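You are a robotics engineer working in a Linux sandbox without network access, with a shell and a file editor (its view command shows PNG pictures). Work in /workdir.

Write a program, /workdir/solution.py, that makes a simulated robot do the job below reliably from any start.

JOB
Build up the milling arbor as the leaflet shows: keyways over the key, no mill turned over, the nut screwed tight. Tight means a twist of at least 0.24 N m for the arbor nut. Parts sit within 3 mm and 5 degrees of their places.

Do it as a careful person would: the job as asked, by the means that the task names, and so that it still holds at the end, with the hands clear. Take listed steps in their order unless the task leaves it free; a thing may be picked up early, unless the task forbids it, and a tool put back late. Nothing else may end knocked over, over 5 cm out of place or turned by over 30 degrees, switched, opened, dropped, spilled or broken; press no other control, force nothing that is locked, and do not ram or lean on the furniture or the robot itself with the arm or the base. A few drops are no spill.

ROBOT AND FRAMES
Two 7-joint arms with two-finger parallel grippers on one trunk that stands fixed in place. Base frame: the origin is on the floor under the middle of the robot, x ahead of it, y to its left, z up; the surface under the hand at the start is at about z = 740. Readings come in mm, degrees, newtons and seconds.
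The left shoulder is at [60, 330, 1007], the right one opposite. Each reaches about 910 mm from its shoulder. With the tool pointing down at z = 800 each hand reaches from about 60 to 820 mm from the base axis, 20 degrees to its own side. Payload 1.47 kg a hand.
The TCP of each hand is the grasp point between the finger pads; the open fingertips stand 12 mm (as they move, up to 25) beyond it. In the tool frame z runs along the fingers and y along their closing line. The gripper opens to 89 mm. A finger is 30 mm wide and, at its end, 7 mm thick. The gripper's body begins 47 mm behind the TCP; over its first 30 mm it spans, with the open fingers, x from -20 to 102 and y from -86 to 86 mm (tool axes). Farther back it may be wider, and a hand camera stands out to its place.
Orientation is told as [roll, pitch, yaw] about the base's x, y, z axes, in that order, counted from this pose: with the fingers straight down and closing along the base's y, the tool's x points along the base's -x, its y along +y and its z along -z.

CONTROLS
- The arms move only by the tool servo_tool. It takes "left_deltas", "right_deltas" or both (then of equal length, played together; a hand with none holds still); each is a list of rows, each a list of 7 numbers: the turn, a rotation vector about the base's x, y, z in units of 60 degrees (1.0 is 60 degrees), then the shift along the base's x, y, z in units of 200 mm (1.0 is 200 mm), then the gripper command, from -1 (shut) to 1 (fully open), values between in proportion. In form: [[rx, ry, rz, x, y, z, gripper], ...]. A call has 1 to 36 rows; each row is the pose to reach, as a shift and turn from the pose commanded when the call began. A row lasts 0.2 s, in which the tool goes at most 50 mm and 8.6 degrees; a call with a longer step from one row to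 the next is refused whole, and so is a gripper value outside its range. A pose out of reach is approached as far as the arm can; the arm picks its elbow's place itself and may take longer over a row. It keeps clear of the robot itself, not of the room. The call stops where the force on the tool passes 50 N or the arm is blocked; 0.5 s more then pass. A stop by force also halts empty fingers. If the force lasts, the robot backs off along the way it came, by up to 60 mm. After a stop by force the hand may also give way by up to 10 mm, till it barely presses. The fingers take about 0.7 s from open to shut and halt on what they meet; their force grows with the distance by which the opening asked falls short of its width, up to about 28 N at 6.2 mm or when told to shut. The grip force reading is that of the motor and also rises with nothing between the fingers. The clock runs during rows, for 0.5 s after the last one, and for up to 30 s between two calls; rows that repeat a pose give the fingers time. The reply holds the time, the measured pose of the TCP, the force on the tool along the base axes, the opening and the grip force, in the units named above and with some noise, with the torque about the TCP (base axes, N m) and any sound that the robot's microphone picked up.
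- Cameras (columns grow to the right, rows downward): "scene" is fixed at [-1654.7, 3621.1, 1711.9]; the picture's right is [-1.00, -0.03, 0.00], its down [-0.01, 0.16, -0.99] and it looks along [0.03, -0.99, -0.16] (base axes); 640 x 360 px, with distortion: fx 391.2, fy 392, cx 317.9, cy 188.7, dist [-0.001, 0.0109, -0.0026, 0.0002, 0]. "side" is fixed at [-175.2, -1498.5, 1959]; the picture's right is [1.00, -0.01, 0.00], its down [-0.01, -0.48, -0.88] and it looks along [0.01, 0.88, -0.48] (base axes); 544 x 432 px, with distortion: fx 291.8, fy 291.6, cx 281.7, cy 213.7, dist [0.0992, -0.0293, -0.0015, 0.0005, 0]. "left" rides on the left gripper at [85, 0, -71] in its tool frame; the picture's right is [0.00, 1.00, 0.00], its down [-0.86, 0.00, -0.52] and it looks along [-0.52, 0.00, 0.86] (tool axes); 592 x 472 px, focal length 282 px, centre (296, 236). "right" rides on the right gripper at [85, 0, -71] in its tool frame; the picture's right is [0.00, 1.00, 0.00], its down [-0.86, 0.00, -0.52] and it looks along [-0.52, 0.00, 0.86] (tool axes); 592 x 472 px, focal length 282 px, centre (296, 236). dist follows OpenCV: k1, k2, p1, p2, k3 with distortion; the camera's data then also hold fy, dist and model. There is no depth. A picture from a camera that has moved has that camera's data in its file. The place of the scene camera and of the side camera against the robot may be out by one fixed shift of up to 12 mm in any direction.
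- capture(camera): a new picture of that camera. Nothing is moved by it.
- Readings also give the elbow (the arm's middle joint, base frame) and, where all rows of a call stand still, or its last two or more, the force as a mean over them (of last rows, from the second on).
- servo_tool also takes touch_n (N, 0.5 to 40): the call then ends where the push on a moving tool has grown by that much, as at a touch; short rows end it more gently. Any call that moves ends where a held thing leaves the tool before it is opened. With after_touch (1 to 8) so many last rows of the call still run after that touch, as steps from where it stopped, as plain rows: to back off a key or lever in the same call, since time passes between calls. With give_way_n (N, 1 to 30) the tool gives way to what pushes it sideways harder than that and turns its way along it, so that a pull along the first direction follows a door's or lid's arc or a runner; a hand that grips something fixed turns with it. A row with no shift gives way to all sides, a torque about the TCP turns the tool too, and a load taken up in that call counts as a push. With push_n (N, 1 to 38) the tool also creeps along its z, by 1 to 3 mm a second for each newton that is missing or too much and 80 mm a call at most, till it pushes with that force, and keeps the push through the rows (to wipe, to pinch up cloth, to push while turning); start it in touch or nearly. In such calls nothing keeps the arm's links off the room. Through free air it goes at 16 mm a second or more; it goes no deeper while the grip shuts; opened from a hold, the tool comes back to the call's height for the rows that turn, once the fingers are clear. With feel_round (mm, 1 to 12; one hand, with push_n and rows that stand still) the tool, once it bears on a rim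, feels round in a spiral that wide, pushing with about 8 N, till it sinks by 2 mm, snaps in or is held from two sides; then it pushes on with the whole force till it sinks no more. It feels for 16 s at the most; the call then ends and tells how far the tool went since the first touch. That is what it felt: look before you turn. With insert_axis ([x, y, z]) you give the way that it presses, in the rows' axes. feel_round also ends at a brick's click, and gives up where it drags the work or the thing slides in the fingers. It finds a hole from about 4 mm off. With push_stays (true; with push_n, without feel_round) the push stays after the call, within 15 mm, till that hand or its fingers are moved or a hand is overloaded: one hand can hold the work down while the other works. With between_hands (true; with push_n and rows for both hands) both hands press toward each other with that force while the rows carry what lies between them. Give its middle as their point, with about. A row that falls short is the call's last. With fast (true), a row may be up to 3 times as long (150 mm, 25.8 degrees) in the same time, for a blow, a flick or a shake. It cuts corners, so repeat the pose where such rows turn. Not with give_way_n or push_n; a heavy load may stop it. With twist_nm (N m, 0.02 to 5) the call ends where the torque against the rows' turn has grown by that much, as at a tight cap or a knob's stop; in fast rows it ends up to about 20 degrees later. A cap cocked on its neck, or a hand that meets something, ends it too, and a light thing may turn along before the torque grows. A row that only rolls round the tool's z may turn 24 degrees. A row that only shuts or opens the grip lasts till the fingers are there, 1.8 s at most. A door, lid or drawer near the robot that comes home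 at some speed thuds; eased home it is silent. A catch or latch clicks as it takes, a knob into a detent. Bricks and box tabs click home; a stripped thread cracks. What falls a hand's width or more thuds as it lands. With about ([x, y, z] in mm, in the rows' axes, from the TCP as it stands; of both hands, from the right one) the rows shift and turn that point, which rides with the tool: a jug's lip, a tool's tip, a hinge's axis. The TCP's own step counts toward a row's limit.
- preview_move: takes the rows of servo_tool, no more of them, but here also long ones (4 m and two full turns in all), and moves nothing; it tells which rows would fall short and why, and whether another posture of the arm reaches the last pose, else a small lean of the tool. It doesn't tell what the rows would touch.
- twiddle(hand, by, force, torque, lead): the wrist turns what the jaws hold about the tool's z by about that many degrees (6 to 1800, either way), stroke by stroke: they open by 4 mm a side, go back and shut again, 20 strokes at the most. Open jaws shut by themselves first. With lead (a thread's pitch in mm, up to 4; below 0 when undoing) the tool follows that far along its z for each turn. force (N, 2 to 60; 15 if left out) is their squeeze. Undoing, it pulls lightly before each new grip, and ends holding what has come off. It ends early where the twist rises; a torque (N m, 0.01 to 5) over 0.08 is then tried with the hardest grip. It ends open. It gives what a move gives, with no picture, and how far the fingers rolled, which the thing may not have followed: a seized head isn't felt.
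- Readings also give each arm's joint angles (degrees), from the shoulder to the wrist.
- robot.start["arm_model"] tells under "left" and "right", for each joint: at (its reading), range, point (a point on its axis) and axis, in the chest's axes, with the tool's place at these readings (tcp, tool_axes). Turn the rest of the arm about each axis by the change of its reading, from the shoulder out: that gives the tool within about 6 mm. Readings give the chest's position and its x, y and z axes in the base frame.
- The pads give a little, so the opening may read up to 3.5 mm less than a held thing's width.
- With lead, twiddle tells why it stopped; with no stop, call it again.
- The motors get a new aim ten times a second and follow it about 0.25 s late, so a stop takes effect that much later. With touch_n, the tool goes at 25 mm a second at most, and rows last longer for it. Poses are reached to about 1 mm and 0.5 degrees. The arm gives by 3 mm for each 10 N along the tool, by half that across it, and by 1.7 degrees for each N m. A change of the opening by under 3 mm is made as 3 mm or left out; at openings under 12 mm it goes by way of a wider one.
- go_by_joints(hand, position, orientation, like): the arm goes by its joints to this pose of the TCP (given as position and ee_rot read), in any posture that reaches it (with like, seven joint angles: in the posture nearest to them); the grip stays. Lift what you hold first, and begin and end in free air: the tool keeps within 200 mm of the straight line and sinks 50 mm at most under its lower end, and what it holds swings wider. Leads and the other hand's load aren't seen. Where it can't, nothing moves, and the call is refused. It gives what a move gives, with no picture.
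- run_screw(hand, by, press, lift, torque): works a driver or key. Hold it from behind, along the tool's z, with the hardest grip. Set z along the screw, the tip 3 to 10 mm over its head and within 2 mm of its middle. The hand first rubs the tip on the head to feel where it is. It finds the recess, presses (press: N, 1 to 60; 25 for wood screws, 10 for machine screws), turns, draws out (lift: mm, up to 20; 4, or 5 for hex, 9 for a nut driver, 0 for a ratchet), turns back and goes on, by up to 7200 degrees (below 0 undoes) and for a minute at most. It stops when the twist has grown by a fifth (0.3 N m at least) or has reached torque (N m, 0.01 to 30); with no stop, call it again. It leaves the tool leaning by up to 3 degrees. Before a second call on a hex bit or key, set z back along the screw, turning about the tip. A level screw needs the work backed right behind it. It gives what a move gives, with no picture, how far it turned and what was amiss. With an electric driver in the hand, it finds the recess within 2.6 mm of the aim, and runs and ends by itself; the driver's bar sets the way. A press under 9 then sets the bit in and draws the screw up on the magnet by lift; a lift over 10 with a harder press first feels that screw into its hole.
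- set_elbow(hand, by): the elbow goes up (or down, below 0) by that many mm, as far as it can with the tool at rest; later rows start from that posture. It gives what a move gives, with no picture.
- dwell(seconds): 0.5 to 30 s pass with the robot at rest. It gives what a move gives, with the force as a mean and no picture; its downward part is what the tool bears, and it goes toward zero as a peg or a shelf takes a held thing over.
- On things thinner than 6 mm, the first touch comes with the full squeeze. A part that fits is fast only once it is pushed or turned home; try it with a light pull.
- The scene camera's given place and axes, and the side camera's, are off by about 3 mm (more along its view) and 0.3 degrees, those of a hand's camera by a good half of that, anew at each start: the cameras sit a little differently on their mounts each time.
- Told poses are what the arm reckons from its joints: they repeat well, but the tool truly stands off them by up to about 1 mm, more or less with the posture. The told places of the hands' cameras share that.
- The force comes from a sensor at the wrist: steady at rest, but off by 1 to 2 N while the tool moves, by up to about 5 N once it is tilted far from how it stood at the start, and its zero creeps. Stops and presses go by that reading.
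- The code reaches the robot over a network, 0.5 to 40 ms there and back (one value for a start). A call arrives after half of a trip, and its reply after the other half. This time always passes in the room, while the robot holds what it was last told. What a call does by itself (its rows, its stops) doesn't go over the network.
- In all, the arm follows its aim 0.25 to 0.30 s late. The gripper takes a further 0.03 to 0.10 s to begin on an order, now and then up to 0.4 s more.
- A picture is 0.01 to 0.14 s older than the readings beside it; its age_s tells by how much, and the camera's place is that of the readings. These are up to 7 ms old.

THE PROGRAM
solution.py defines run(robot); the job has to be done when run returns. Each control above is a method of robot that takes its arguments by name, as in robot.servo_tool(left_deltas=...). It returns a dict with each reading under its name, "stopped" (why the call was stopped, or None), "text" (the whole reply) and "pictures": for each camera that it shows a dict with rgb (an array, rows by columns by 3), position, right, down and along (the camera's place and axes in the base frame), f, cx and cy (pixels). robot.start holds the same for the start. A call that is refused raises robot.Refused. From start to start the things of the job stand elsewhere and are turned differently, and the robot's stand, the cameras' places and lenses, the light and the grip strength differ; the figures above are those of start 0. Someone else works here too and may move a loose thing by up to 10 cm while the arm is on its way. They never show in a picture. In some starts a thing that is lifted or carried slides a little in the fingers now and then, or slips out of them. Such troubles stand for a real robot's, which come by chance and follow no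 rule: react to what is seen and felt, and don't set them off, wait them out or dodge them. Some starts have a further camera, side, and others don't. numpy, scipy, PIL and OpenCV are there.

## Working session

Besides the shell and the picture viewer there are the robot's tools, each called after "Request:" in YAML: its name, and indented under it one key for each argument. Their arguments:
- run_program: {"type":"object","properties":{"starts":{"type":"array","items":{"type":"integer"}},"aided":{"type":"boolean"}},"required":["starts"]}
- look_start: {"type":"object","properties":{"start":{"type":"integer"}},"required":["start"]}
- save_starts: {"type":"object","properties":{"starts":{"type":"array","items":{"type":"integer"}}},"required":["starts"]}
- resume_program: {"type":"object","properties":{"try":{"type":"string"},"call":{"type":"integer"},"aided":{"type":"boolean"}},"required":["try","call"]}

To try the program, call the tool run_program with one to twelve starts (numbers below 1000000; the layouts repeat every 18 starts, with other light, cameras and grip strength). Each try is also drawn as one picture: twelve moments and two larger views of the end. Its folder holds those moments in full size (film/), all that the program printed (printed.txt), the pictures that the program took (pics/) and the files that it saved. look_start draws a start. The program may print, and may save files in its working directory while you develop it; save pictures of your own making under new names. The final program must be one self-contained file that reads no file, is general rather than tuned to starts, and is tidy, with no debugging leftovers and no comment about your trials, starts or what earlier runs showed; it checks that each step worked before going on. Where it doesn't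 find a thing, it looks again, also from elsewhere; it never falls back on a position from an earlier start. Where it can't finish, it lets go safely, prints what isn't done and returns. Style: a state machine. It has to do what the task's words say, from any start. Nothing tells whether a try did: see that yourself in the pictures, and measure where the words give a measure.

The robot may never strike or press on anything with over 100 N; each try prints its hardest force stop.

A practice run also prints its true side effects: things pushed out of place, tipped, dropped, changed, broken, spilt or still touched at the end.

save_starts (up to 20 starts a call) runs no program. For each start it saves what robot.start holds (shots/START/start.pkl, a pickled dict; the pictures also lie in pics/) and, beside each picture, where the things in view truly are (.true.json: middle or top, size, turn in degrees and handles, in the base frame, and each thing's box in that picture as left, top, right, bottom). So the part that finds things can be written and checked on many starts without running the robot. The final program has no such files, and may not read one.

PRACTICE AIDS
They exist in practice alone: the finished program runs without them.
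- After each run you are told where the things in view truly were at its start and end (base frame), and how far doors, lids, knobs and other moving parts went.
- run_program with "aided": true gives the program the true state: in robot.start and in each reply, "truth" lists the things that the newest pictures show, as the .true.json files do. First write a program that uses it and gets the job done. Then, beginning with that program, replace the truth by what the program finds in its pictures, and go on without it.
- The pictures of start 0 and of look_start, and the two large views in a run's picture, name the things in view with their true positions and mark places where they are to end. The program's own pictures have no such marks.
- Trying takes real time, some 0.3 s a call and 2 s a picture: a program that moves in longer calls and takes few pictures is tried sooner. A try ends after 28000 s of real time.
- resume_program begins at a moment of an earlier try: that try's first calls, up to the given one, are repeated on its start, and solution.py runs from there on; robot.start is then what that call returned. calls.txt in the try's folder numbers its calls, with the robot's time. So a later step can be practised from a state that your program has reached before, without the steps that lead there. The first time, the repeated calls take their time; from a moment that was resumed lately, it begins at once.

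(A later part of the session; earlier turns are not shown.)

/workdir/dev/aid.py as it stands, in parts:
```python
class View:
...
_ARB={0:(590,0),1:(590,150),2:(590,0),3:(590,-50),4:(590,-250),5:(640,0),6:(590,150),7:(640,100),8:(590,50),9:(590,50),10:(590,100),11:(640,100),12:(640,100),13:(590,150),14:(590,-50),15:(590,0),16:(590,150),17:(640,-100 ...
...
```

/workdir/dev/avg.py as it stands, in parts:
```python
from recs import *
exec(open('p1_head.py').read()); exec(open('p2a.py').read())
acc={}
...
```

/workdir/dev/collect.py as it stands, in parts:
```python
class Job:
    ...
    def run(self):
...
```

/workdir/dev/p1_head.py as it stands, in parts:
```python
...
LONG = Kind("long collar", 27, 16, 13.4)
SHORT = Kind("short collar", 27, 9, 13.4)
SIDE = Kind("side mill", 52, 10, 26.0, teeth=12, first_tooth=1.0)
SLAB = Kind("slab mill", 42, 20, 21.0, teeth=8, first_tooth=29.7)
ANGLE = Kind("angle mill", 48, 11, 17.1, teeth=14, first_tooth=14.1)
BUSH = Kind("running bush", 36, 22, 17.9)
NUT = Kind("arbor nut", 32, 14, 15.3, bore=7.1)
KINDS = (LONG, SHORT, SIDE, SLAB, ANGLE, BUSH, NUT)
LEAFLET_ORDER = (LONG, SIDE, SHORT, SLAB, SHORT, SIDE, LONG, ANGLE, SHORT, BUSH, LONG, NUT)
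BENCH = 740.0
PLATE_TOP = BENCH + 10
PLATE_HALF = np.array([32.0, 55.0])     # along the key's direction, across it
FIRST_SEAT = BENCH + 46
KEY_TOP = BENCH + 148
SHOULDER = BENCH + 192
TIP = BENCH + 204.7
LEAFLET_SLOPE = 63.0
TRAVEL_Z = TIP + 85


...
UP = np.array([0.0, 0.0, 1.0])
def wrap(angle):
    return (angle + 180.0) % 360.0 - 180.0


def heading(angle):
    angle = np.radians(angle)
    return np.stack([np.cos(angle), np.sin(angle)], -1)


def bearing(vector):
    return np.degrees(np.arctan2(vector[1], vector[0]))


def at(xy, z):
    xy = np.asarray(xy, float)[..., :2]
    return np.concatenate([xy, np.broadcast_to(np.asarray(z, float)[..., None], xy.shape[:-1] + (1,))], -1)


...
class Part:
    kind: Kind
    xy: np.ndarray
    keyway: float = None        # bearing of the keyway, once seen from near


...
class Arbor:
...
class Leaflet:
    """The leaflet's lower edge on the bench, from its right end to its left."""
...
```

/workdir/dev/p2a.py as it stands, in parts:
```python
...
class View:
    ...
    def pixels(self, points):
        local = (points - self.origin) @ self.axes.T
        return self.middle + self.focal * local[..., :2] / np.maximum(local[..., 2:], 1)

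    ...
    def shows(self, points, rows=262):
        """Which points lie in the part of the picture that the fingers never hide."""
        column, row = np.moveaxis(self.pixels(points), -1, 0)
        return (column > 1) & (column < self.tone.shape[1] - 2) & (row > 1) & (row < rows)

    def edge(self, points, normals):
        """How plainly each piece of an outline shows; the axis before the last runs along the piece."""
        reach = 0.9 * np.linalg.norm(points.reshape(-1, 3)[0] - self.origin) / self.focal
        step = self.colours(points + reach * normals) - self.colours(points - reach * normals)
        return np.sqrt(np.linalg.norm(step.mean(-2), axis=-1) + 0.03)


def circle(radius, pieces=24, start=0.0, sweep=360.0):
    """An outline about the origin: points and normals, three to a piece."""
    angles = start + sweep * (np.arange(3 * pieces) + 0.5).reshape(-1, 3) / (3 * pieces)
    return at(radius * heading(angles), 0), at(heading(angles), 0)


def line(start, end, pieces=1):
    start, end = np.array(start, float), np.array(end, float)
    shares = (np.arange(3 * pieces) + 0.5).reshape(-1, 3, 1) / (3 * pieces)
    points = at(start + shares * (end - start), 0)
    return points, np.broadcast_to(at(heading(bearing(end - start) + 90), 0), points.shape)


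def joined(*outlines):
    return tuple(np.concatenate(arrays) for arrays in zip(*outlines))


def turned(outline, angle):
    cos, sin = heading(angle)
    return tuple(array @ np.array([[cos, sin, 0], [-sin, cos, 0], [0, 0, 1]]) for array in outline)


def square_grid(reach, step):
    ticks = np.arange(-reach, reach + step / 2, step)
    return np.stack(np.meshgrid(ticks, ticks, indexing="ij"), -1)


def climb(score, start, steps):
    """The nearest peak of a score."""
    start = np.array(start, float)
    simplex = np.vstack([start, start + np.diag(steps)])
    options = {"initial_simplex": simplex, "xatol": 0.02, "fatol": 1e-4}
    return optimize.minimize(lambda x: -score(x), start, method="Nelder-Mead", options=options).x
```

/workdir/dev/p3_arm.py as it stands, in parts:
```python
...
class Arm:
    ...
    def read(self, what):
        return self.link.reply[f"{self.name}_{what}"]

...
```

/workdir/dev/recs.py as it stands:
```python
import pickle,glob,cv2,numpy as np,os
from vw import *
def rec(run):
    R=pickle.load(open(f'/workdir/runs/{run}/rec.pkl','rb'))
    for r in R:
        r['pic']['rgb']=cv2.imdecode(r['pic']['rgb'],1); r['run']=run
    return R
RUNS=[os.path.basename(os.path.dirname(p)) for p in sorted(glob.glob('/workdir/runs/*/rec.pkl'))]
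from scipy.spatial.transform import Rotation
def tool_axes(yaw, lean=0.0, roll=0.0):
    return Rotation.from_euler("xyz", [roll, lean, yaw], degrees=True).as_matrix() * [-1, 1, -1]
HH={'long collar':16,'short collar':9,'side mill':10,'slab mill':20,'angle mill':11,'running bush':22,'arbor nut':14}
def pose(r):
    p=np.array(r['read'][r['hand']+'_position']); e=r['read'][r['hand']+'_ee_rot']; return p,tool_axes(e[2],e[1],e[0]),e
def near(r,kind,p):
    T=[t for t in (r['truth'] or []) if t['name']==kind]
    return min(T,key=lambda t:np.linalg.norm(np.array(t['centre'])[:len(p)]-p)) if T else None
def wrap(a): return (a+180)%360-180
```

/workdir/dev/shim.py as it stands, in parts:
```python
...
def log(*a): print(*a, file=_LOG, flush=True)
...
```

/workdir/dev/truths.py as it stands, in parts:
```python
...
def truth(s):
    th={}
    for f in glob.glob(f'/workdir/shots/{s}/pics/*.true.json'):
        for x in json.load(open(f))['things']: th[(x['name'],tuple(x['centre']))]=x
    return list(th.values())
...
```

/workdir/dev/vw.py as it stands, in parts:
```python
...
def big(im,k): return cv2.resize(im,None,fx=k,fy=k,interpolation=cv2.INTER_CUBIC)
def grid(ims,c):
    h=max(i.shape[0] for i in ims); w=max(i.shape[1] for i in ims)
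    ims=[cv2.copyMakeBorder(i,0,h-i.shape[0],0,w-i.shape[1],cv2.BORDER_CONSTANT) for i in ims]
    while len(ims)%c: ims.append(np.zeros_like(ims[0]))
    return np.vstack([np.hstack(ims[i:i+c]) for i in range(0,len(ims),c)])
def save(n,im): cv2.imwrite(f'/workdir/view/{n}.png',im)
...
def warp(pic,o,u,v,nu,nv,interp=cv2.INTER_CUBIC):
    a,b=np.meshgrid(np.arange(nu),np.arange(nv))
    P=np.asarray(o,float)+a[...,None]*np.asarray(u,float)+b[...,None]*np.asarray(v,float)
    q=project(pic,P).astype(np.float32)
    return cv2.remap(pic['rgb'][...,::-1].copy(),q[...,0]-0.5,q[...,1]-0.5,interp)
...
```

View /workdir/view/a.png

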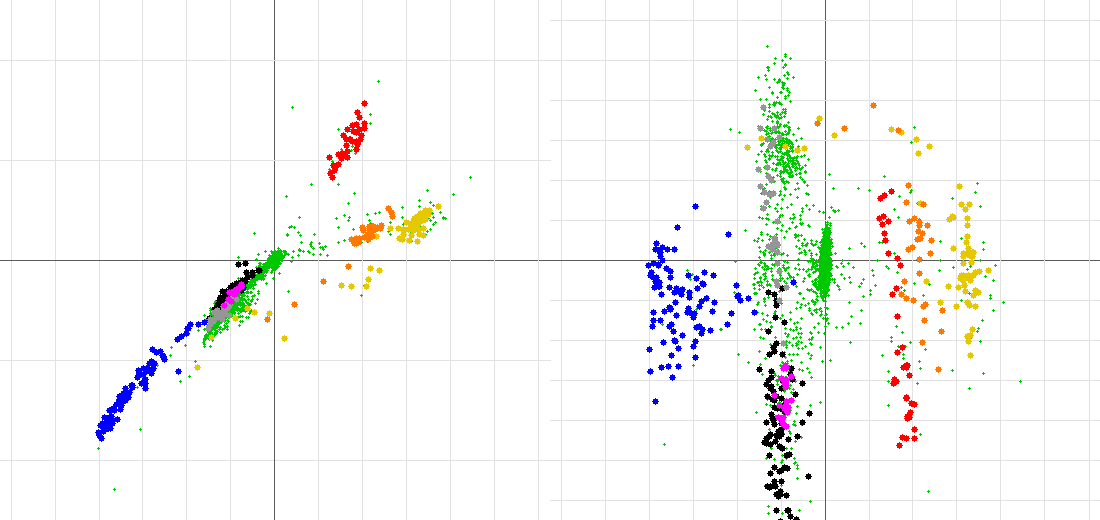

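```bash
cd /workdir/dev; cat > p2c.py <<'E'

# ---------------------------------------------------------------- the bench from above

CELL = 1.5
GRID = np.stack(np.meshgrid(np.arange(260.0, 950, CELL), np.arange(-800.0, 800, CELL), indexing="ij"), -1)
TO_TINT = np.array([[1 / 3, 1, 0.5], [1 / 3, -1, 0.5], [1 / 3, 0, -1]], np.float32)


class Chart:
    """A view laid flat on the bench: how much lighter, redder and yellower each cell is than the wood around it."""

    def __init__(self, view):
        points = at(GRID, BENCH + 8)
        colours = view.colours(points)
        self.origin, self.seen = view.origin, view.shows(points)
        self.glare = colours[..., :2].min(-1) > np.log(250)
        tint = cv2.GaussianBlur(colours @ TO_TINT, (0, 0), 0.7)
        warm = self.seen & (tint[..., 2] > np.percentile(tint[self.seen][:, 2], 90) - 0.16)
        wood = np.median(tint[warm], 0)
        for _ in range(2):
            plain = (self.seen & np.all(np.abs(tint - wood) < [0.7, 0.08, 0.12], -1)).astype(np.float32)
            weight = cv2.blur(plain, (61, 61))[..., None]
            wood = (cv2.blur(tint * plain[..., None], (61, 61)) + 0.01 * wood) / (weight + 0.01)
        self.light, self.red, self.yellow = np.moveaxis(tint - wood, -1, 0)
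        self.grey = (self.yellow < -0.1) & (self.yellow > -0.42)

    def coloured_like(self, kind):
        if kind is SHORT:
            return self.yellow < -0.38
        if kind is BUSH:
            return (self.red > 0.12) & (self.red > 0.35 * self.yellow)
        if kind in (SIDE, NUT):
            return (self.yellow > 0.2) & (self.red < 0.3 * self.yellow) | self.glare
        if kind is SLAB:
            return self.grey & (self.light > -0.5)
        return self.grey & (self.light < (-0.05 if kind is LONG else -0.3)) | (self.light < -1) & (self.yellow < 0.05)

    def behind(self, xy, radius, top):
        """The cells that an upright cylinder on the bench covers."""
        ray = self.origin[:2] - GRID
        highest = (top - BENCH - 8) / (self.origin[2] - BENCH - 8)
        share = np.clip(((xy - GRID) * ray).sum(-1) / ((ray * ray).sum(-1) + 1e-6), 0, highest)
        return np.linalg.norm(GRID + share[..., None] * ray - xy, axis=-1) < radius


def in_box(points, angle, half):
    return (np.abs(points @ heading(angle)) < half[0]) & (np.abs(points @ heading(angle + 90)) < half[1])


def standing_out(marks, seens, inner, outer):
    """For each cell, the share of marked cells under the inner stencil less that under the outer one."""
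    count = np.sum(seens, 0, dtype=np.float32)
    known = np.minimum(count, 1)
    share = np.sum(np.logical_and(marks, seens), 0, dtype=np.float32) / np.maximum(count, 1)

    def mean(stencil):
        stencil = (stencil / stencil.sum()).astype(np.float32)
        spread = [cv2.filter2D(sheet, -1, stencil, borderType=cv2.BORDER_CONSTANT) for sheet in (share, known)]
        return spread[0] / np.maximum(spread[1], 0.6)

    return mean(inner) - mean(outer)


def best_placing(marks, seens, stencils, angles):
    """Score, place and angle at which the stencils for an angle fit best."""
    def placing(angle):
        scores = standing_out(marks, seens, *stencils(angle))
        return scores.max(), GRID.reshape(-1, 2)[scores.argmax()], angle

    rough = max(map(placing, angles), key=lambda found: found[0])
    step = angles[1] - angles[0]
    return max(map(placing, rough[2] + np.linspace(-0.5, 0.5, 7) * step), key=lambda found: found[0])


def find_leaflet(charts):
    cells = square_grid(LEAFLET_WIDTH / 2 + 12, CELL)

    def stencils(angle):
        beyond = cells - 7 * heading(angle)
        return in_box(beyond, angle, (7, LEAFLET_WIDTH / 2)), in_box(beyond + 14 * heading(angle), angle, (7, 210))

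    paper = [chart.grey & (chart.light > 0) for chart in charts]
    score, xy, angle = best_placing(paper, [chart.seen for chart in charts], stencils, np.arange(-24.0, 25, 3))
    half = LEAFLET_WIDTH / 2 * heading(angle + 90)
    return Leaflet(xy - half, xy + half) if score > 0.4 else None


def on_leaflet(leaflet):
    if leaflet is None:
        return np.zeros(GRID.shape[:2], bool)
    middle = (leaflet.left + leaflet.right) / 2 + 197 * leaflet.back
    return in_box(GRID - middle, bearing(leaflet.back), (200, LEAFLET_WIDTH / 2 + 4))


def find_plate(charts, leaflet):
    """The arbor, roughly, and with its key on either side of the plate."""
    cells = square_grid(80, CELL)

    def stencils(angle):
        return in_box(cells, angle, PLATE_HALF), in_box(cells, angle, PLATE_HALF + 12) & ~in_box(cells, angle, PLATE_HALF)

    seens = [chart.seen & ~on_leaflet(leaflet) for chart in charts]
    score, xy, angle = best_placing([chart.grey for chart in charts], seens, stencils, np.arange(90.0, 270, 10))
    return Arbor(xy, angle) if score > 0.55 else None


def find_parts(charts, arbor, leaflet, stack_top, wanted):
    """The parts of the wanted kinds that lie on the bench, the plainest first."""
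    free = ~on_leaflet(leaflet)
    seens = [chart.seen & free & ~chart.behind(arbor.xy, 29, stack_top) & ~chart.behind(arbor.xy, 12, TIP)
             for chart in charts]
    off_plate = ~in_box(GRID - arbor.xy, arbor.key, PLATE_HALF + 4)
    about = free & (np.linalg.norm(GRID - arbor.xy, axis=-1) < KIT_SPREAD)
    radii = np.linalg.norm(square_grid(36, CELL), axis=-1)
    scores = {}
    for kind in set(wanted):
        radius = kind.diameter / 2
        stencils = (radii > 8) & (radii < radius - 1), (radii > radius + 4) & (radii < radius + 9)
        clear = [seen & off_plate if kind in (LONG, SLAB, ANGLE) else seen for seen in seens]
        scores[kind] = standing_out([chart.coloured_like(kind) for chart in charts], clear, *stencils) * about
    wanted, parts = list(wanted), []
    while wanted:
        kind = max(wanted, key=lambda kind: scores[kind].max())
        if scores[kind].max() < 0.25:
            break
        wanted.remove(kind)
        parts.append(Part(kind, GRID.reshape(-1, 2)[scores[kind].argmax()].copy(), score=scores[kind].max()))
        distance = np.linalg.norm(GRID - parts[-1].xy, axis=-1)
        for other in scores:
            scores[other][distance < 0.4 * (kind.diameter + other.diameter)] = 0
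    find_parts.left = {k.name[:4]: round(float(s.max()), 2) for k, s in scores.items()}
    return parts

E
python - <<'E'
s=open('p1_head.py').read()
s=s.replace("LEAFLET_SLOPE = 63.0","LEAFLET_SLOPE = 63.0\nLEAFLET_WIDTH = 420.0\nKIT_SPREAD = 600.0                      # things farther from the arbor belong to another job")
s=s.replace("    keyway: float = None        # bearing of the keyway, once seen from near","    keyway: float = None        # bearing of the keyway, once seen from near\n    score: float = 0.0")
open('p1_head.py','w').write(s)
E
cat > s3.py <<'E'
from recs import *
import time,sys
for f in ('p1_head','p2a','p2b','p2c'): exec(open(f+'.py').read())
exec(open('aid.py').read().split('\n')[2])
np.set_printoptions(precision=1,suppress=True)
K={k.name:k for k in KINDS}
def job(run):
    R=[r for r in rec(run) if r['tag']=='survey']; t0=time.time()
    th={(t['name'],tuple(t['centre'])):t for r in R for t in r['truth']}.values()
    C=[Chart(View(r['pic'])) for r in R]
    lf=find_leaflet(C); ar=find_plate(C,lf); P=find_parts(C,ar,lf,FIRST_SEAT,LEAFLET_ORDER)
    err=[min([np.linalg.norm(p.xy-t['centre'][:2]) for t in th if t['name']==p.kind.name]+[99]) for p in P]
    t=[t for t in th if t['name']=='leaflet'][0]; c=np.array(t['centre'][:2])-96*heading(t['yaw']+90)
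    return f"{run} lf {(lf.left+lf.right)/2-c} {wrap(bearing(lf.back)-t['yaw']-90):.1f} arb {ar.xy-_ARB[int(run.split('start')[1])%18]} {ar.key:.1f} n {len(P)} err {max(err):.1f} low {P[-1].kind.name[:4]} {P[-1].score:.2f} rest {max(find_parts.left.items(),key=lambda x:x[1])} {time.time()-t0:.0f}s"
from multiprocessing import Pool
if __name__=='__main__':
    with Pool(2) as P: print('\n'.join(P.map(job,[r for r in RUNS if r[:3] in sys.argv[1:]])))
E
OMP_NUM_THREADS=1 python s3.py 009
```

```text
multiprocessing.pool.RemoteTraceback: 
"""
Traceback (most recent call last):
  File "/workdir/dev/s3.py", line 13, in job
    t=[t for t in th if t['name']=='leaflet'][0]; c=np.array(t['centre'][:2])-96*heading(t['yaw']+90)
      ~~~~~~~~~~~~~~~~~~~~~~~~~~~~~~~~~~~~~~~^^^
IndexError: list index out of range
"""

The above exception was the direct cause of the following exception:

Traceback (most recent call last):
  File "/workdir/dev/s3.py", line 17, in <module>
    with Pool(2) as P: print('\n'.join(P.map(job,[r for r in RUNS if r[:3] in sys.argv[1:]])))
                                       ~~~~~^^^^^^^^^^^^^^^^^^^^^^^^^^^^^^^^^^^^^^^^^^^^^^^^
IndexError: list index out of range
```

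```bash
cd /workdir/dev; sed -i "s/t=\[t for t in th if t\['name'\]=='leaflet'\]\[0\]/t=[t for t in truth(int(run.split('start')[1])%18) if t['name']=='leaflet'][0]/; s/^import time,sys/import time,sys\nfrom truths import truth/" s3.py; OMP_NUM_THREADS=1 python s3.py 009 008 2>&1 | tail -22
```

```text
    result = (True, func(*args, **kwds))
                    ~~~~^^^^^^^^^^^^^^^
    return list(map(*args))
  File "/workdir/dev/s3.py", line 14, in job
    t=[t for t in truth(int(run.split('start')[1])%18) if t['name']=='leaflet'][0]; c=np.array(t['centre'][:2])-96*heading(t['yaw']+90)
      ~~~~~~~~~~~~~~~~~~~~~~~~~~~~~~~~~~~~~~~~~~~~~~~~~~~~~~~~~~~~~~~~~~~~~~~~~^^^
IndexError: list index out of range
"""

The above exception was the direct cause of the following exception:

Traceback (most recent call last):
  File "/workdir/dev/s3.py", line 18, in <module>
    with Pool(2) as P: print('\n'.join(P.map(job,[r for r in RUNS if r[:3] in sys.argv[1:]])))
                                       ~~~~~^^^^^^^^^^^^^^^^^^^^^^^^^^^^^^^^^^^^^^^^^^^^^^^^
IndexError: list index out of range
```

```bash
cd /workdir/dev; python - <<'E'
s=open('s3.py').read()
s=s.replace("t=[t for t in truth(int(run.split('start')[1])%18) if t['name']=='leaflet'][0]","t=([t for t in [*th,*truth(int(run.split('start')[1])%18)] if t['name']=='leaflet']+[{'centre':[0,0],'yaw':-90}])[0]")
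open('s3.py','w').write(s)
E
OMP_NUM_THREADS=1 python s3.py 009 008 2>&1 | tail -22
```

```text
008_start10 lf [-3.2  7. ] -0.5 arb [ 24. 672.] 180.0 n 9 err 99.0 low slab 0.31 rest ('long', 0.52) 4s
008_start17 lf [-7.9  0.9] 0.0 arb [-3.5 -8.5] 178.3 n 12 err 6.5 low angl 0.70 rest ('long', 0.73) 4s
008_start2 lf [-5.  -2.7] -0.5 arb [285.  143.5] 101.7 n 10 err 99.0 low angl 0.69 rest ('slab', 0.71) 4s
008_start3 lf [-4.6  2.1] 0.0 arb [ 306. -258.] 90.0 n 11 err 99.0 low side 0.64 rest ('arbo', 0.83) 4s
008_start4 lf [ -6.1 -42.5] 0.5 arb [321.  285.5] 180.0 n 11 err 99.0 low angl 0.48 rest ('long', 0.66) 4s
008_start5 lf [ -6.  144.2] -1.0 arb [253.  -15.5] 91.7 n 12 err 5.1 low runn 0.79 rest ('long', 0.63) 4s
008_start7 lf [ -6.  110.3] 1.0 arb [-26.  673.5] 180.0 n 8 err 99.0 low slab 0.42 rest ('long', 0.86) 4s
008_start8 lf [-4.9 -0.1] -0.5 arb [-3.   9.5] 181.7 n 12 err 99.0 low angl 0.72 rest ('slab', 0.72) 4s
009_start18 lf [-4.5 -0.8] -1.0 arb [304.5 646. ] 91.7 n 7 err 99.0 low long 0.33 rest ('slab', 0.65) 4s
009_start19 lf [-3.   1.5] 0.0 arb [ 1.5 -8. ] 181.7 n 12 err 2.8 low angl 0.75 rest ('slab', 0.61) 4s
009_start20 lf [-2.   1.8] -0.5 arb [-274.5  646. ] 90.0 n 9 err 99.0 low long 0.43 rest ('slab', 0.5) 4s
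009_start21 lf [-4.6 -0.9] -0.5 arb [336. 669.] 176.7 n 8 err 99.0 low angl 0.51 rest ('long', 0.59) 4s
009_start22 lf [ 11.9 785.5] 3.0 arb [306.  642.5] 90.0 n 10 err 99.0 low runn 0.28 rest ('long', 0.56) 4s
009_start23 lf [935.   80.5] 0.0 arb [256. 646.] 90.0 n 8 err 99.0 low slab 0.64 rest ('slab', 0.58) 5s
009_start24 lf [-2.2  2.8] 0.0 arb [  0. -11.] 181.7 n 12 err 5.1 low side 0.38 rest ('slab', 0.75) 5s
009_start25 lf [926.  149.5] 0.0 arb [ 2.5 -7.5] 181.7 n 12 err 7.1 low side 0.37 rest ('slab', 0.6) 4s
009_start26 lf [-0.4  1.4] -0.5 arb [ 3.  -5.5] 178.3 n 12 err 8.4 low side 0.80 rest ('slab', 0.72) 5s
009_start27 lf [-2.5  0.5] 0.0 arb [-1.5 -7. ] 181.7 n 12 err 3.8 low angl 0.51 rest ('slab', 0.76) 5s
009_start28 lf [-6.2 -2. ] -0.5 arb [316.5 241.5] 108.3 n 12 err 99.0 low angl 0.69 rest ('slab', 0.55) 4s
009_start29 lf [933.5  44.5] 3.0 arb [-0.5 -9. ] 181.7 n 12 err 5.2 low angl 0.44 rest ('slab', 0.81) 4s
```

```bash
cd /workdir/dev; python - <<'E'
s=open('p2c.py').read()
s=s.replace("        self.grey = (self.yellow < -0.1) & (self.yellow > -0.42)","        self.wood = plain > 0\n        self.grey = (self.yellow < -0.1) & (self.yellow > -0.42)")
a=s.index('def standing_out'); b=s.index('def on_leaflet')
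s=s[:a]+'''class Cover:
    """How much of each cell's surroundings is marked, over all the charts that show it."""

    def __init__(self, marks, seens):
        count = np.sum(seens, 0, dtype=np.float32)
        marked = np.sum(np.logical_and(marks, seens), 0, dtype=np.float32)
        self.sheets = np.dstack([marked / np.maximum(count, 1), np.minimum(count, 1)])

    def under(self, stencil):
        stencil = (stencil / stencil.sum()).astype(np.float32)
        spread = cv2.filter2D(self.sheets, -1, stencil, borderType=cv2.BORDER_CONSTANT)
        return spread[..., 0] / np.maximum(spread[..., 1], 0.6)


def best_placing(scores_at, angles):
    """The highest score, with its place and angle."""
    def placing(angle):
        scores = scores_at(angle)
        return scores.max(), GRID.reshape(-1, 2)[scores.argmax()].copy(), angle

    rough = max(map(placing, angles), key=lambda found: found[0])
    step = angles[1] - angles[0]
    return max(map(placing, rough[2] + np.linspace(-0.5, 0.5, 7) * step), key=lambda found: found[0])


def find_leaflet(charts):
    seens = [chart.seen for chart in charts]
    paper = Cover([chart.grey & (chart.light > -0.1) for chart in charts], seens)
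    wood = Cover([chart.wood for chart in charts], seens)
    cells, half = square_grid(LEAFLET_WIDTH / 2 + 12, CELL), (7, LEAFLET_WIDTH / 2)

    def scores_at(angle):
        offset = 7 * heading(angle)
        return paper.under(in_box(cells - offset, angle, half)) * wood.under(in_box(cells + offset, angle, half))

    score, xy, angle = best_placing(scores_at, np.arange(-24.0, 25, 3))
    along = LEAFLET_WIDTH / 2 * heading(angle + 90)
    find_leaflet.score = score
    return Leaflet(xy - along, xy + along) if score > 0.3 else None


'''+s[b:]
a=s.index('def find_plate'); b=s.index('    wanted, parts = list')
s=s[:a]+'''def find_plate(charts, leaflet):
    """The arbor, roughly, and with its key on either side of the plate."""
    seens = [chart.seen & ~on_leaflet(leaflet) for chart in charts]
    grey, wood = Cover([chart.grey for chart in charts], seens), Cover([chart.wood for chart in charts], seens)
    cells = square_grid(90, CELL)

    def scores_at(angle):
        plate = in_box(cells, angle, PLATE_HALF)
        return grey.under(plate) * wood.under(in_box(cells, angle, PLATE_HALF + 12) & ~plate)

    score, xy, angle = best_placing(scores_at, np.arange(90.0, 270, 10))
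    find_plate.score = score
    return Arbor(xy, angle) if score > 0.45 else None


def find_parts(charts, arbor, leaflet, stack_top, wanted):
    """The parts of the wanted kinds that lie on the bench, the plainest first."""
    free = ~on_leaflet(leaflet)
    seens = [chart.seen & free & ~chart.behind(arbor.xy, 29, stack_top) & ~chart.behind(arbor.xy, 12, TIP)
             for chart in charts]
    plate = in_box(GRID - arbor.xy, arbor.key, PLATE_HALF + 4)
    ground = Cover([chart.wood | plate for chart in charts], seens)
    about = free & (np.linalg.norm(GRID - arbor.xy, axis=-1) < KIT_SPREAD)
    radii = np.linalg.norm(square_grid(36, CELL), axis=-1)
    scores = {}
    for kind in set(wanted):
        radius = kind.diameter / 2
        body, around = (radii > 8) & (radii < radius - 1), (radii > radius + 4) & (radii < radius + 9)
        colour = Cover([chart.coloured_like(kind) for chart in charts],
                       [seen & ~plate if kind in (LONG, SLAB, ANGLE) else seen for seen in seens])
        scores[kind] = (colour.under(body) - colour.under(around)) * about * (ground.under(around) > 0.4)
'''+s[b:]
open('p2c.py','w').write(s)
s=open('p1_head.py').read()
s=s.replace("[32.0, 55.0]","[35.0, 62.0]"); open('p1_head.py','w').write(s)
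s=open('s3.py').read()
s=s.replace("arb {ar.xy","{find_leaflet.score:.2f} {find_plate.score:.2f} arb {ar.xy"); open('s3.py','w').write(s)
E
OMP_NUM_THREADS=1 python s3.py 009 008 2>&1 | tail -22
```

```text
008_start10 lf [-3.2  5.5] -0.5 0.94 0.88 arb [0. 0.] 180.0 n 12 err 4.0 low angl 0.74 rest ('slab', 0.77) 4s
008_start17 lf [-9.4  2.4] 0.0 0.81 0.84 arb [-3.5 -1. ] 180.0 n 12 err 6.5 low angl 0.70 rest ('slab', 0.57) 4s
008_start2 lf [-5.  -2.7] -0.5 0.97 0.88 arb [-1.5 -2. ] 180.0 n 11 err 99.0 low slab 0.53 rest ('slab', 0.46) 4s
008_start3 lf [-4.6  0.6] 0.0 0.95 0.87 arb [-1.5  1.5] 180.0 n 12 err 7.8 low side 0.64 rest ('slab', 0.5) 4s
008_start4 lf [ -7.6 -81.5] 0.5 0.91 0.89 arb [0.  0.5] 180.0 n 11 err 4.7 low runn 0.80 rest ('long', 0.51) 4s
008_start5 lf [-4.5  3.2] -1.0 0.92 0.85 arb [-2.  -0.5] 180.0 n 12 err 5.1 low runn 0.79 rest ('slab', 0.6) 4s
008_start7 lf [-4.5 60.8] 0.0 0.92 0.83 arb [-0.5  1.5] 180.0 n 11 err 4.5 low angl 0.72 rest ('slab', 0.5) 4s
008_start8 lf [-4.9 -0.1] -0.5 0.84 0.86 arb [-1.5 -1. ] 180.0 n 12 err 99.0 low angl 0.72 rest ('slab', 0.72) 4s
009_start18 lf [-4.5 -0.8] -1.0 0.96 0.90 arb [ 0.  -0.5] 180.0 n 12 err 6.5 low angl 0.62 rest ('slab', 0.33) 5s
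009_start19 lf [-3.   1.5] 0.0 0.95 0.93 arb [ 0. -2.] 180.0 n 12 err 2.8 low angl 0.75 rest ('slab', 0.61) 4s
009_start20 lf [-2.   0.3] -0.5 0.95 0.92 arb [0. 1.] 180.0 n 12 err 4.6 low angl 0.69 rest ('slab', 0.68) 4s
009_start21 lf [-4.6 -2.4] -0.5 0.92 0.89 arb [0.  1.5] 180.0 n 12 err 4.5 low angl 0.77 rest ('slab', 0.75) 5s
009_start22 lf [-3.1  1. ] 0.0 0.94 0.87 arb [0.  0.5] 180.0 n 12 err 5.4 low angl 0.81 rest ('long', 0.41) 5s
009_start23 lf [935.   80.5] 0.0 0.93 0.86 arb [-0.5  1. ] 180.0 n 12 err 7.8 low angl 0.77 rest ('slab', 0.81) 5s
009_start24 lf [-2.2  2.8] 0.0 0.94 0.93 arb [ 0. -2.] 180.0 n 12 err 5.1 low side 0.38 rest ('slab', 0.75) 5s
009_start25 lf [926.  149.5] 0.0 0.96 0.93 arb [1. 0.] 180.0 n 12 err 7.1 low side 0.37 rest ('slab', 0.6) 5s
009_start26 lf [-0.4  1.4] -0.5 0.89 0.88 arb [1.5 2. ] 180.0 n 12 err 8.4 low side 0.80 rest ('slab', 0.72) 5s
009_start27 lf [-2.5  0.5] 0.0 0.96 0.87 arb [0.  0.5] 180.0 n 12 err 3.8 low angl 0.51 rest ('slab', 0.76) 4s
009_start28 lf [-6.2 -3.5] -0.5 0.94 0.90 arb [-3. -3.] 180.0 n 12 err 6.1 low angl 0.69 rest ('slab', 0.67) 4s
009_start29 lf [933.5  44.5] 3.0 0.91 0.91 arb [-0.5 -1.5] 180.0 n 12 err 5.2 low angl 0.44 rest ('slab', 0.81) 5s
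```

```bash
cd /workdir/dev; cat > s4.py <<'E'
from recs import *
for f in ('p1_head','p2a','p2b'): exec(open(f+'.py').read())
exec(open('p2c.py').read().replace("    return parts","    find_parts.scores=scores\n    return parts"))
import sys
ims=[]
for run,what in [('009_start23','rest'),('009_start29','rest'),('009_start29','low'),('009_start24','low'),('009_start25','low'),('009_start27','low')]:
    R=[r for r in rec(run) if r['tag']=='survey']; V=[View(r['pic']) for r in R]; C=[Chart(v) for v in V]
    lf=find_leaflet(C); ar=find_plate(C,lf); P=find_parts(C,ar,lf,FIRST_SEAT,LEAFLET_ORDER)
    xy=GRID.reshape(-1,2)[find_parts.scores[SLAB].argmax()] if what=='rest' else P[-1].xy
    row=[]
    for r,v,c in zip(R,V,C):
        if v.shows(at(xy,748)):
            row.append(warp(r['pic'],at(xy+[50,50],748),[0,-.8,0],[-.8,0,0],125,125))
            i,j=np.round((xy-GRID[0,0])/CELL).astype(int); m=c.coloured_like(SLAB if what=='rest' else P[-1].kind)[i-33:i+34,j-33:j+34][::-1,::-1]
            row.append(cv2.resize(np.dstack([m*255]*3).astype(np.uint8),(125,125)))
    ims+=(row+[np.zeros((125,125,3),np.uint8)]*8)[:6]
save('a',grid(ims,6))
E
python s4.py
```

```text
(no output)
```

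View /workdir/view/a.png

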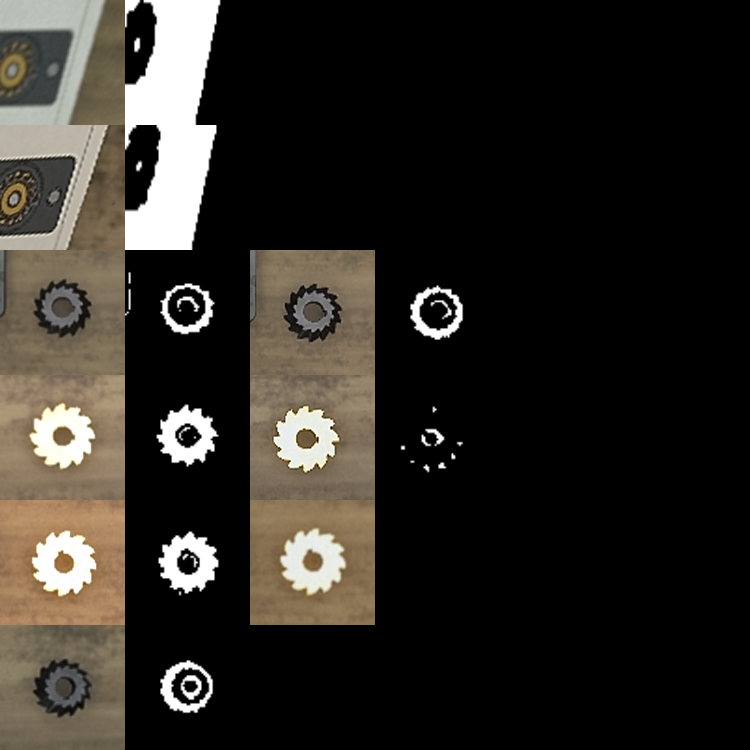

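```bash
cd /workdir/dev; python - <<'E'
s=open('p2c.py').read()
s=s.replace("        self.glare = colours[..., :2].min(-1) > np.log(250)\n","")
s=s.replace("        colours = view.colours(points)\n","").replace("cv2.GaussianBlur(colours @ TO_TINT","cv2.GaussianBlur(view.colours(points) @ TO_TINT")
s=s.replace("(self.red < 0.3 * self.yellow) | self.glare","(self.red < 0.3 * self.yellow) | (self.light > 0.5) & (self.red < 0.1)")
s=s.replace("(-0.05 if kind is LONG else -0.3)","(-0.05 if kind is LONG else -0.15)")
s=s.replace('''        return np.linalg.norm(GRID + share[..., None] * ray - xy, axis=-1) < radius
''','''        return np.linalg.norm(GRID + share[..., None] * ray - xy, axis=-1) < radius

    def beside(self, leaflet):
        """The cells that are seen and that the leaflet does not cover."""
        if leaflet is None:
            return self.seen
        run, rise = heading(LEAFLET_SLOPE)
        middle = at((leaflet.left + leaflet.right) / 2, BENCH + 8)
        normal = at(-rise * leaflet.back, run)
        ray = at(GRID, BENCH + 8) - self.origin
        share = (middle - self.origin) @ normal / np.minimum(ray @ normal, -1e-6)
        across = (self.origin + share[..., None] * ray - middle)[..., :2] @ heading(bearing(leaflet.back) + 90)
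        return self.seen & ~(((GRID - middle[:2]) @ leaflet.back > -3) & (np.abs(across) < LEAFLET_WIDTH / 2 + 8))
''')
a=s.index('def on_leaflet'); b=s.index('def find_plate'); s=s[:a]+s[b:]
s=s.replace("[chart.seen & ~on_leaflet(leaflet) for chart in charts]","[chart.beside(leaflet) for chart in charts]")
a=s.index('def find_parts')
s=s[:a]+'''def likeness(charts, arbor, leaflet, stack_top, kinds):
    """For each kind, how well each cell of the bench matches its colour and size."""
    seens = [chart.beside(leaflet) & ~chart.behind(arbor.xy, 29, stack_top) & ~chart.behind(arbor.xy, 12, TIP)
             for chart in charts]
    plate = in_box(GRID - arbor.xy, arbor.key, PLATE_HALF + 4)
    ground = Cover([chart.wood | plate for chart in charts], seens)
    about = np.linalg.norm(GRID - arbor.xy, axis=-1) < KIT_SPREAD
    radii = np.linalg.norm(square_grid(36, CELL), axis=-1)
    scores = {}
    for kind in kinds:
        radius = kind.diameter / 2
        body, around = (radii > 8) & (radii < radius - 1), (radii > radius + 2) & (radii < radius + 7)
        colour = Cover([chart.coloured_like(kind) for chart in charts],
                       [seen & ~plate if kind in (LONG, SLAB, ANGLE) else seen for seen in seens])
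        on_bench = ground.under((radii > radius + 5) & (radii < radius + 10)) > 0.35
        scores[kind] = (colour.under(body) - colour.under(around)) * (about & on_bench)
    return scores


def find_parts(charts, arbor, leaflet, stack_top, wanted):
    """The parts of the wanted kinds that lie on the bench."""
    scores = likeness(charts, arbor, leaflet, stack_top, set(wanted))
    best, spots = np.max(list(scores.values()), 0), []
    while best.max() > 0.25 and len(spots) < 2 * len(wanted):
        cell = np.unravel_index(best.argmax(), best.shape)
        distance = np.linalg.norm(GRID - GRID[cell], axis=-1)
        spots.append(distance < 7)
        best[distance < 11 + max(scores, key=lambda kind: scores[kind][cell]).diameter / 2] = 0
    fits = np.array([[scores[kind][spot].max() for spot in spots] for kind in wanted])
    parts = []
    for row, column in zip(*optimize.linear_sum_assignment(np.where(fits > 0.25, fits, 0), maximize=True)):
        if fits[row, column] > 0.25:
            kind, spot = wanted[row], spots[column]
            parts.append(Part(kind, GRID[spot][scores[kind][spot].argmax()], score=fits[row, column]))
    find_parts.left = {'n': len(spots), 'rest': np.sort(fits.max(0))[::-1][12:].round(2)}
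    return parts

'''
open('p2c.py','w').write(s)
s=open('s3.py').read()
s=s.replace("    err=","    P.sort(key=lambda p:-p.score)\n    err=").replace("{max(find_parts.left.items(),key=lambda x:x[1])}","{find_parts.left}"); open('s3.py','w').write(s)
E
OMP_NUM_THREADS=1 python s3.py 009 008 2>&1 | tail -22 | cut -d' ' -f1,8-
```

```text
008_start10 0.88 arb [0. 0.] 180.0 n 12 err 5.9 low runn 0.66 rest {'n': 15, 'rest': array([0.5, 0.3, 0.3], dtype=float32)} 5s
008_start17 0.84 arb [-3.5 -1. ] 180.0 n 12 err 6.3 low shor 0.68 rest {'n': 12, 'rest': array([], dtype=float32)} 4s
008_start2 0.88 arb [-1.5 -2. ] 180.0 n 11 err 99.0 low slab 0.61 rest {'n': 11, 'rest': array([], dtype=float32)} 5s
008_start3 0.87 arb [-1.5  1.5] 180.0 n 12 err 9.4 low side 0.60 rest {'n': 13, 'rest': array([0.3], dtype=float32)} 5s
008_start4 0.89 arb [0.  0.5] 180.0 n 11 err 4.7 low runn 0.67 rest {'n': 16, 'rest': array([0.4, 0.4, 0.4, 0.3], dtype=float32)} 5s
008_start5 0.85 arb [-2.  -0.5] 180.0 n 12 err 4.1 low runn 0.67 rest {'n': 12, 'rest': array([], dtype=float32)} 5s
008_start7 arb [-0.5  1.5] 180.0 n 11 err 6.6 low runn 0.66 rest {'n': 14, 'rest': array([0.4, 0.3], dtype=float32)} 5s
008_start8 arb [-1.5 -1. ] 180.0 n 12 err 7.1 low slab 0.62 rest {'n': 13, 'rest': array([0.6], dtype=float32)} 4s
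009_start18 arb [ 0.  -0.5] 180.0 n 12 err 5.2 low angl 0.75 rest {'n': 14, 'rest': array([0.3, 0.3], dtype=float32)} 5s
009_start19 0.95 0.93 arb [ 0. -2.] 180.0 n 12 err 2.9 low angl 0.75 rest {'n': 15, 'rest': array([0.3, 0.3, 0.3], dtype=float32)} 5s
009_start20 0.95 0.92 arb [0. 1.] 180.0 n 12 err 4.6 low angl 0.74 rest {'n': 14, 'rest': array([0.3, 0.3], dtype=float32)} 5s
009_start21 arb [0.  1.5] 180.0 n 12 err 3.5 low angl 0.78 rest {'n': 14, 'rest': array([0.3, 0.3], dtype=float32)} 5s
009_start22 0.94 0.87 arb [0.  0.5] 180.0 n 12 err 5.4 low runn 0.80 rest {'n': 14, 'rest': array([0.4, 0.3], dtype=float32)} 5s
009_start23 0.93 0.86 arb [-0.5  1. ] 180.0 n 12 err 7.8 low angl 0.77 rest {'n': 14, 'rest': array([0.3, 0.3], dtype=float32)} 6s
009_start24 0.93 arb [ 0. -2.] 180.0 n 12 err 4.7 low angl 0.70 rest {'n': 14, 'rest': array([0.3, 0.3], dtype=float32)} 5s
009_start25 0.93 arb [1. 0.] 180.0 n 12 err 7.1 low angl 0.68 rest {'n': 13, 'rest': array([0.3], dtype=float32)} 5s
009_start26 0.88 arb [1.5 2. ] 180.0 n 12 err 7.0 low side 0.83 rest {'n': 15, 'rest': array([0.3, 0.3, 0.2], dtype=float32)} 5s
009_start27 0.87 arb [0.  0.5] 180.0 n 12 err 4.3 low angl 0.60 rest {'n': 13, 'rest': array([0.3], dtype=float32)} 5s
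009_start28 arb [-3. -3.] 180.0 n 12 err 6.1 low runn 0.72 rest {'n': 14, 'rest': array([0.3, 0.3], dtype=float32)} 5s
009_start29 0.91 arb [-0.5 -1.5] 180.0 n 12 err 5.2 low angl 0.49 rest {'n': 13, 'rest': array([0.3], dtype=float32)} 5s
```

```bash
cd /workdir/dev; cat > p2d.py <<'E'

# ---------------------------------------------------------------- the arbor from near

def plate_outline():
    corners = PLATE_HALF * np.array([[1, 1], [-1, 1], [-1, -1], [1, -1], [1, 1]])
    return joined(*(line(0.9 * a + 0.1 * b, 0.1 * a + 0.9 * b, 6) for a, b in zip(corners, corners[1:])))


def square_up(view, arbor):
    """The arbor's place and turn from the edges of its plate."""
    outline = plate_outline()

    def seen(v):
        points, normals = turned(outline, v[2])
        return view.edge(at(v[:2], PLATE_TOP) + points, normals).mean()

    starts = [[*(arbor.xy + offset), arbor.key + turn]
              for offset in square_grid(9, 1.5).reshape(-1, 2) for turn in (-2, 0, 2)]
    fit = climb(seen, max(starts, key=seen), [0.7, 0.7, 0.7])
    return Arbor(fit[:2], fit[2])


def tip_outline(view, xy):
    """The flat of the arbor's tip and, seen from aside, the flanks of thread and shaft."""
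    points, normals = circle(5.4, 12)
    outlines = [(points + TIP * UP, normals)]
    toward = view.origin[:2] - xy
    if np.linalg.norm(toward) > 50:
        for radius, low, high, pieces in ((6.2, SHOULDER + 3, TIP - 2, 2), (8.0, KEY_TOP + 6, SHOULDER - 3, 4)):
            heights = np.linspace(low, high, 3 * pieces).reshape(-1, 3, 1) * UP
            for side in (-90, 90):
                normal = at(heading(bearing(toward) + side), 0)
                outlines.append((heights + radius * normal, np.broadcast_to(normal, heights.shape)))
    return joined(*outlines)


def gauge_tip(sights, near):
    """From views of the tip all round, each with the tool's axes: the arbor's axis, the camera's error and the fit."""
    outlines = [tip_outline(view, near) for view, _ in sights]
    spots = at(near + square_grid(12, 0.5).reshape(-1, 2), 0)
    terms, found = [], []
    for (view, axes), (points, normals) in list(zip(sights, outlines))[:4]:
        found.extend(spots[view.edge(spots[:, None, None] + points, normals).mean(-1).argmax(), :2])
        terms.extend(np.hstack([np.eye(2), -axes[:2, :2]]))
    rough = np.linalg.lstsq(np.array(terms), np.array(found), rcond=None)[0]
    scatter = np.abs(np.array(terms) @ rough - found).max()

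    def seen(v):
        return np.mean([view.edge(at(v[:2], 0) - axes @ v[2:] + points, normals).mean()
                        for (view, axes), (points, normals) in zip(sights, outlines)])

    sight_line = (at(near, TIP) - sights[0][0].origin) @ sights[0][1]
    starts = [[*rough[:2], *([*rough[2:], 0] + depth * sight_line / sight_line[2])] for depth in np.arange(-9, 9, 0.5)]
    fit = climb(seen, max(starts, key=seen), [0.3] * 5)
    return fit[:2], fit[2:], scatter, seen(fit)


def key_darkness(views, xy, angle):
    """How much darker than the shaft beside it the strip is where a key with this bearing would be."""
    view = max(views, key=lambda view: (view.origin[:2] - xy) @ heading(angle))
    heights = np.linspace(KEY_TOP - 60, KEY_TOP - 12, 25)

    def lightness(radius, turn):
        return view.colours(at(np.tile(xy + radius * heading(angle + turn), (len(heights), 1)), heights)).mean()

    facing = wrap(bearing(view.origin[:2] - xy) - angle)
    beside = lightness(8, facing - np.sign(facing) * -25) if abs(facing) > 15 else (lightness(8, 40) + lightness(8, -40)) / 2
    return beside - min(lightness(9.5, turn) for turn in (-8, 0, 8))

E
cat > g1.py <<'E'
from recs import *
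import time,sys
for f in ('p1_head','p2a','p2b','p2d'): exec(open(f+'.py').read())
exec(open('aid.py').read().split('\n')[2])
np.set_printoptions(precision=2,suppress=True)
for run in RUNS:
    R=rec(run); A=np.array(_ARB[int(run.split('start')[1])%18],float)
    for i,r in enumerate(R):
        if r['tag']!='plate': continue
        t0=time.time()
        ar=square_up(View(r['pic']),Arbor(A+[2,-3],181.5))
        G=[g for g in R[i+1:i+6] if g['tag'] in('gauge','top')]
        S=[(View(g['pic']),pose(g)[1]) for g in G]
        xy,e,sc,pl=gauge_tip(S,A+[2,-2])
        x4,e4,_,_=gauge_tip(S[:4],A+[2,-2])
        V=[View(g['pic'],a@e) for g,(_,a) in zip(G,S)][:4]
        print(run[4:],r['hand'][0],'plate',ar.xy-A,round(ar.key,2),'tip',xy-A,e,e4,'%.2f %.2f'%(sc,pl),'key %.2f %.2f'%(key_darkness(V,xy,180),key_darkness(V,xy,0)),'%.1fs'%(time.time()-t0))
E
OMP_NUM_THREADS=1 python g1.py
```

```text
start9 l plate [-2.92 -1.18] 180.47 tip [-0.02 -0.09] [-3.14  0.57  0.83] [-3.14  0.57  0.83] 0.25 0.64 key 0.70 -0.10 0.5s
start9 r plate [-1.07 -0.65] 180.03 tip [-0.12 -0.3 ] [-1.76  0.26 -0.96] [-1.76  0.26 -0.96] 0.00 0.62 key 0.89 0.03 0.4s
start10 l plate [-1.83 -0.1 ] 180.2 tip [0.32 0.72] [-3.7   0.97  0.84] [-3.7   0.97  0.84] 0.25 0.59 key 0.55 -0.06 0.4s
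start17 r plate [-4.36 -1.47] 181.81 tip [-1.19  1.31] [-8.42  1.46  1.92] [-8.42  1.46  1.92] 1.76 0.45 key 0.70 0.08 0.3s
start2 l plate [-2.34  0.79] 180.09 tip [ 0.04 -0.08] [-3.41 -0.68  2.03] [-3.41 -0.68  2.03] 2.01 0.58 key 0.79 -0.07 0.4s
start2 r plate [-0.45 -2.01] 180.12 tip [0.34 1.47] [-2.59  1.71  0.27] [-2.59  1.71  0.27] 4.50 0.41 key 0.71 -0.05 0.4s
start3 l plate [-3.03 -3.79] 180.57 tip [-0.8  -0.75] [-1.87  1.29 -0.9 ] [-1.87  1.29 -0.9 ] 0.25 0.58 key 0.81 -0.07 0.4s
start3 r plate [-2.02  2.87] 180.0 tip [-0.33  2.11] [-6.41 -0.11  3.18] [-6.41 -0.11  3.18] 3.88 0.47 key 0.71 0.12 0.4s
start4 r plate [-0.28  0.89] 180.58 tip [0.15 1.1 ] [-1.35  0.51  0.06] [-1.35  0.51  0.06] 0.25 0.58 key 0.67 -0.09 0.4s
start5 l plate [-3.12 -1.45] 180.18 tip [-0.1   0.58] [-5.14  0.62  1.65] [-5.14  0.62  1.65] 0.38 0.64 key 0.75 -0.08 0.5s
start5 r plate [-0.44 -0.95] 180.09 tip [0.1  2.44] [ 5.2   0.7  -8.31] [ 5.2   0.7  -8.31] 4.00 0.39 key 0.07 0.03 0.4s
start7 l plate [-0.57  2.29] 180.28 tip [-0.03  1.05] [-2.21  0.2   0.59] [-2.21  0.2   0.59] 3.62 0.56 key 0.81 -0.11 0.4s
start8 l plate [-0.07 -0.87] 180.47 tip [ 0.61 -1.26] [-6.26 -0.09  3.62] [-6.26 -0.09  3.62] 3.50 0.46 key 0.72 0.06 0.4s
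start8 r plate [-0.84 -0.38] 180.72 tip [ 0.9  -0.97] [-0.84  0.23 -2.83] [-0.84  0.23 -2.83] 0.26 0.52 key 0.71 0.03 0.4s
start18 r plate [-0.88 -2.65] 180.09 tip [0.1 2.1] [-2.84  3.2  -0.17] [-2.78  3.41 -0.23] 4.50 0.47 key 0.73 0.07 0.4s
start19 l plate [ 1.38 -0.49] 180.6 tip [0.21 0.12] [ 0.03 -0.55 -2.56] [-1.83 -0.69 -0.71] 0.36 0.60 key 0.71 -0.07 0.4s
start20 r plate [-0.56  0.7 ] 179.97 tip [0.15 1.73] [-2.65  0.97 -0.12] [-3.24  1.05  0.08] 4.12 0.47 key 0.80 0.08 0.4s
start21 r plate [-4.05  0.29] 180.01 tip [0.28 1.55] [-4.    0.94 -0.98] [-3.76  0.96 -1.32] 3.63 0.46 key 0.54 -0.03 0.4s
start22 r plate [-0.69 -0.03] 179.63 tip [ 3.38 -1.66] [-15.81 -26.56   8.61] [-13.92 -23.9    7.58] 13.75 0.33 key 0.53 -0.37 0.4s
start23 r plate [-1.06 -2.59] 180.08 tip [-0.1   1.35] [-3.08  2.16  1.44] [-3.31  3.09  0.54] 3.37 0.44 key 0.66 0.01 0.4s
start24 l plate [-1.23 -1.98] 180.44 tip [-0.08  0.29] [-1.69  1.39 -2.52] [-7.75  1.12  2.95] 2.37 0.56 key 0.71 -0.06 0.4s
start25 l plate [-2.98 -0.34] 182.1 tip [0.12 1.68] [-1.62  0.52 -1.32] [-2.45  0.45 -0.39] 0.38 0.58 key 0.74 -0.10 0.4s
start26 l plate [ 4.09 -0.13] 179.83 tip [ 0.45 -0.63] [ 1.1  -0.09 -2.7 ] [-0.66 -0.07 -1.01] 0.00 0.71 key 0.85 -0.05 0.4s
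start27 l plate [-0.8  -1.42] 179.69 tip [-0.51  0.39] [-0.61  1.57 -1.41] [-2.05  1.56  0.01] 0.01 0.62 key 0.72 -0.04 0.4s
start28 l plate [-5.67  1.27] 180.12 tip [-0.16  0.18] [-3.97 -1.08  0.35] [-3.88 -1.12  0.13] 3.26 0.56 key 0.65 -0.05 0.5s
start29 l plate [-1.07 -2.29] 180.1 tip [1.95 1.44] [ 0.47  3.62 -1.39] [-1.28  3.72 -0.2 ] 4.87 0.43 key 0.80 -0.15 0.4s
```

```bash
cd /workdir/dev; cat > g2.py <<'E'
from recs import *
for f in ('p1_head','p2a','p2b','p2d'): exec(open(f+'.py').read())
exec(open('aid.py').read().split('\n')[2])
ims=[]
for run in ['009_start18','009_start22','009_start29','009_start26']:
    R=rec(run); A=np.array(_ARB[int(run.split('start')[1])%18],float)
    for g in [g for g in R if g['tag'] in('gauge','top')]:
        v=View(g['pic']); p,ax,e=pose(g); c=v.pixels(at(A,TIP-8)).astype(int); k=3
        im=big(g['pic']['rgb'][max(c[1]-42,0):c[1]+42,c[0]-40:c[0]+40,::-1].copy(),k)
        pts,nr=tip_outline(v,A); spots=at(A+square_grid(12,.5).reshape(-1,2),0)
        b=spots[v.edge(spots[:,None,None]+pts,nr).mean(-1).argmax()]
        for q in v.pixels(b+pts).reshape(-1,2): cv2.circle(im,tuple(((q-[c[0]-40,max(c[1]-42,0)]+.5)*k).astype(int)),1,(0,0,255),-1)
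        ims.append(im[::-1,::-1])
save('a',grid(ims,5))
E
python g2.py
```

```text
Traceback (most recent call last):
  File "/workdir/dev/g2.py", line 9, in <module>
    im=big(g['pic']['rgb'][max(c[1]-42,0):c[1]+42,c[0]-40:c[0]+40,::-1].copy(),k)
  File "/workdir/dev/vw.py", line 5, in big
    def big(im,k): return cv2.resize(im,None,fx=k,fy=k,interpolation=cv2.INTER_CUBIC)
                          ~~~~~~~~~~^^^^^^^^^^^^^^^^^^^^^^^^^^^^^^^^^^^^^^^^^^^^^^^^^
cv2.error: OpenCV(4.12.0) /io/opencv/modules/imgproc/src/resize.cpp:4208: error: (-215:Assertion failed) !ssize.empty() in function 'resize'
```

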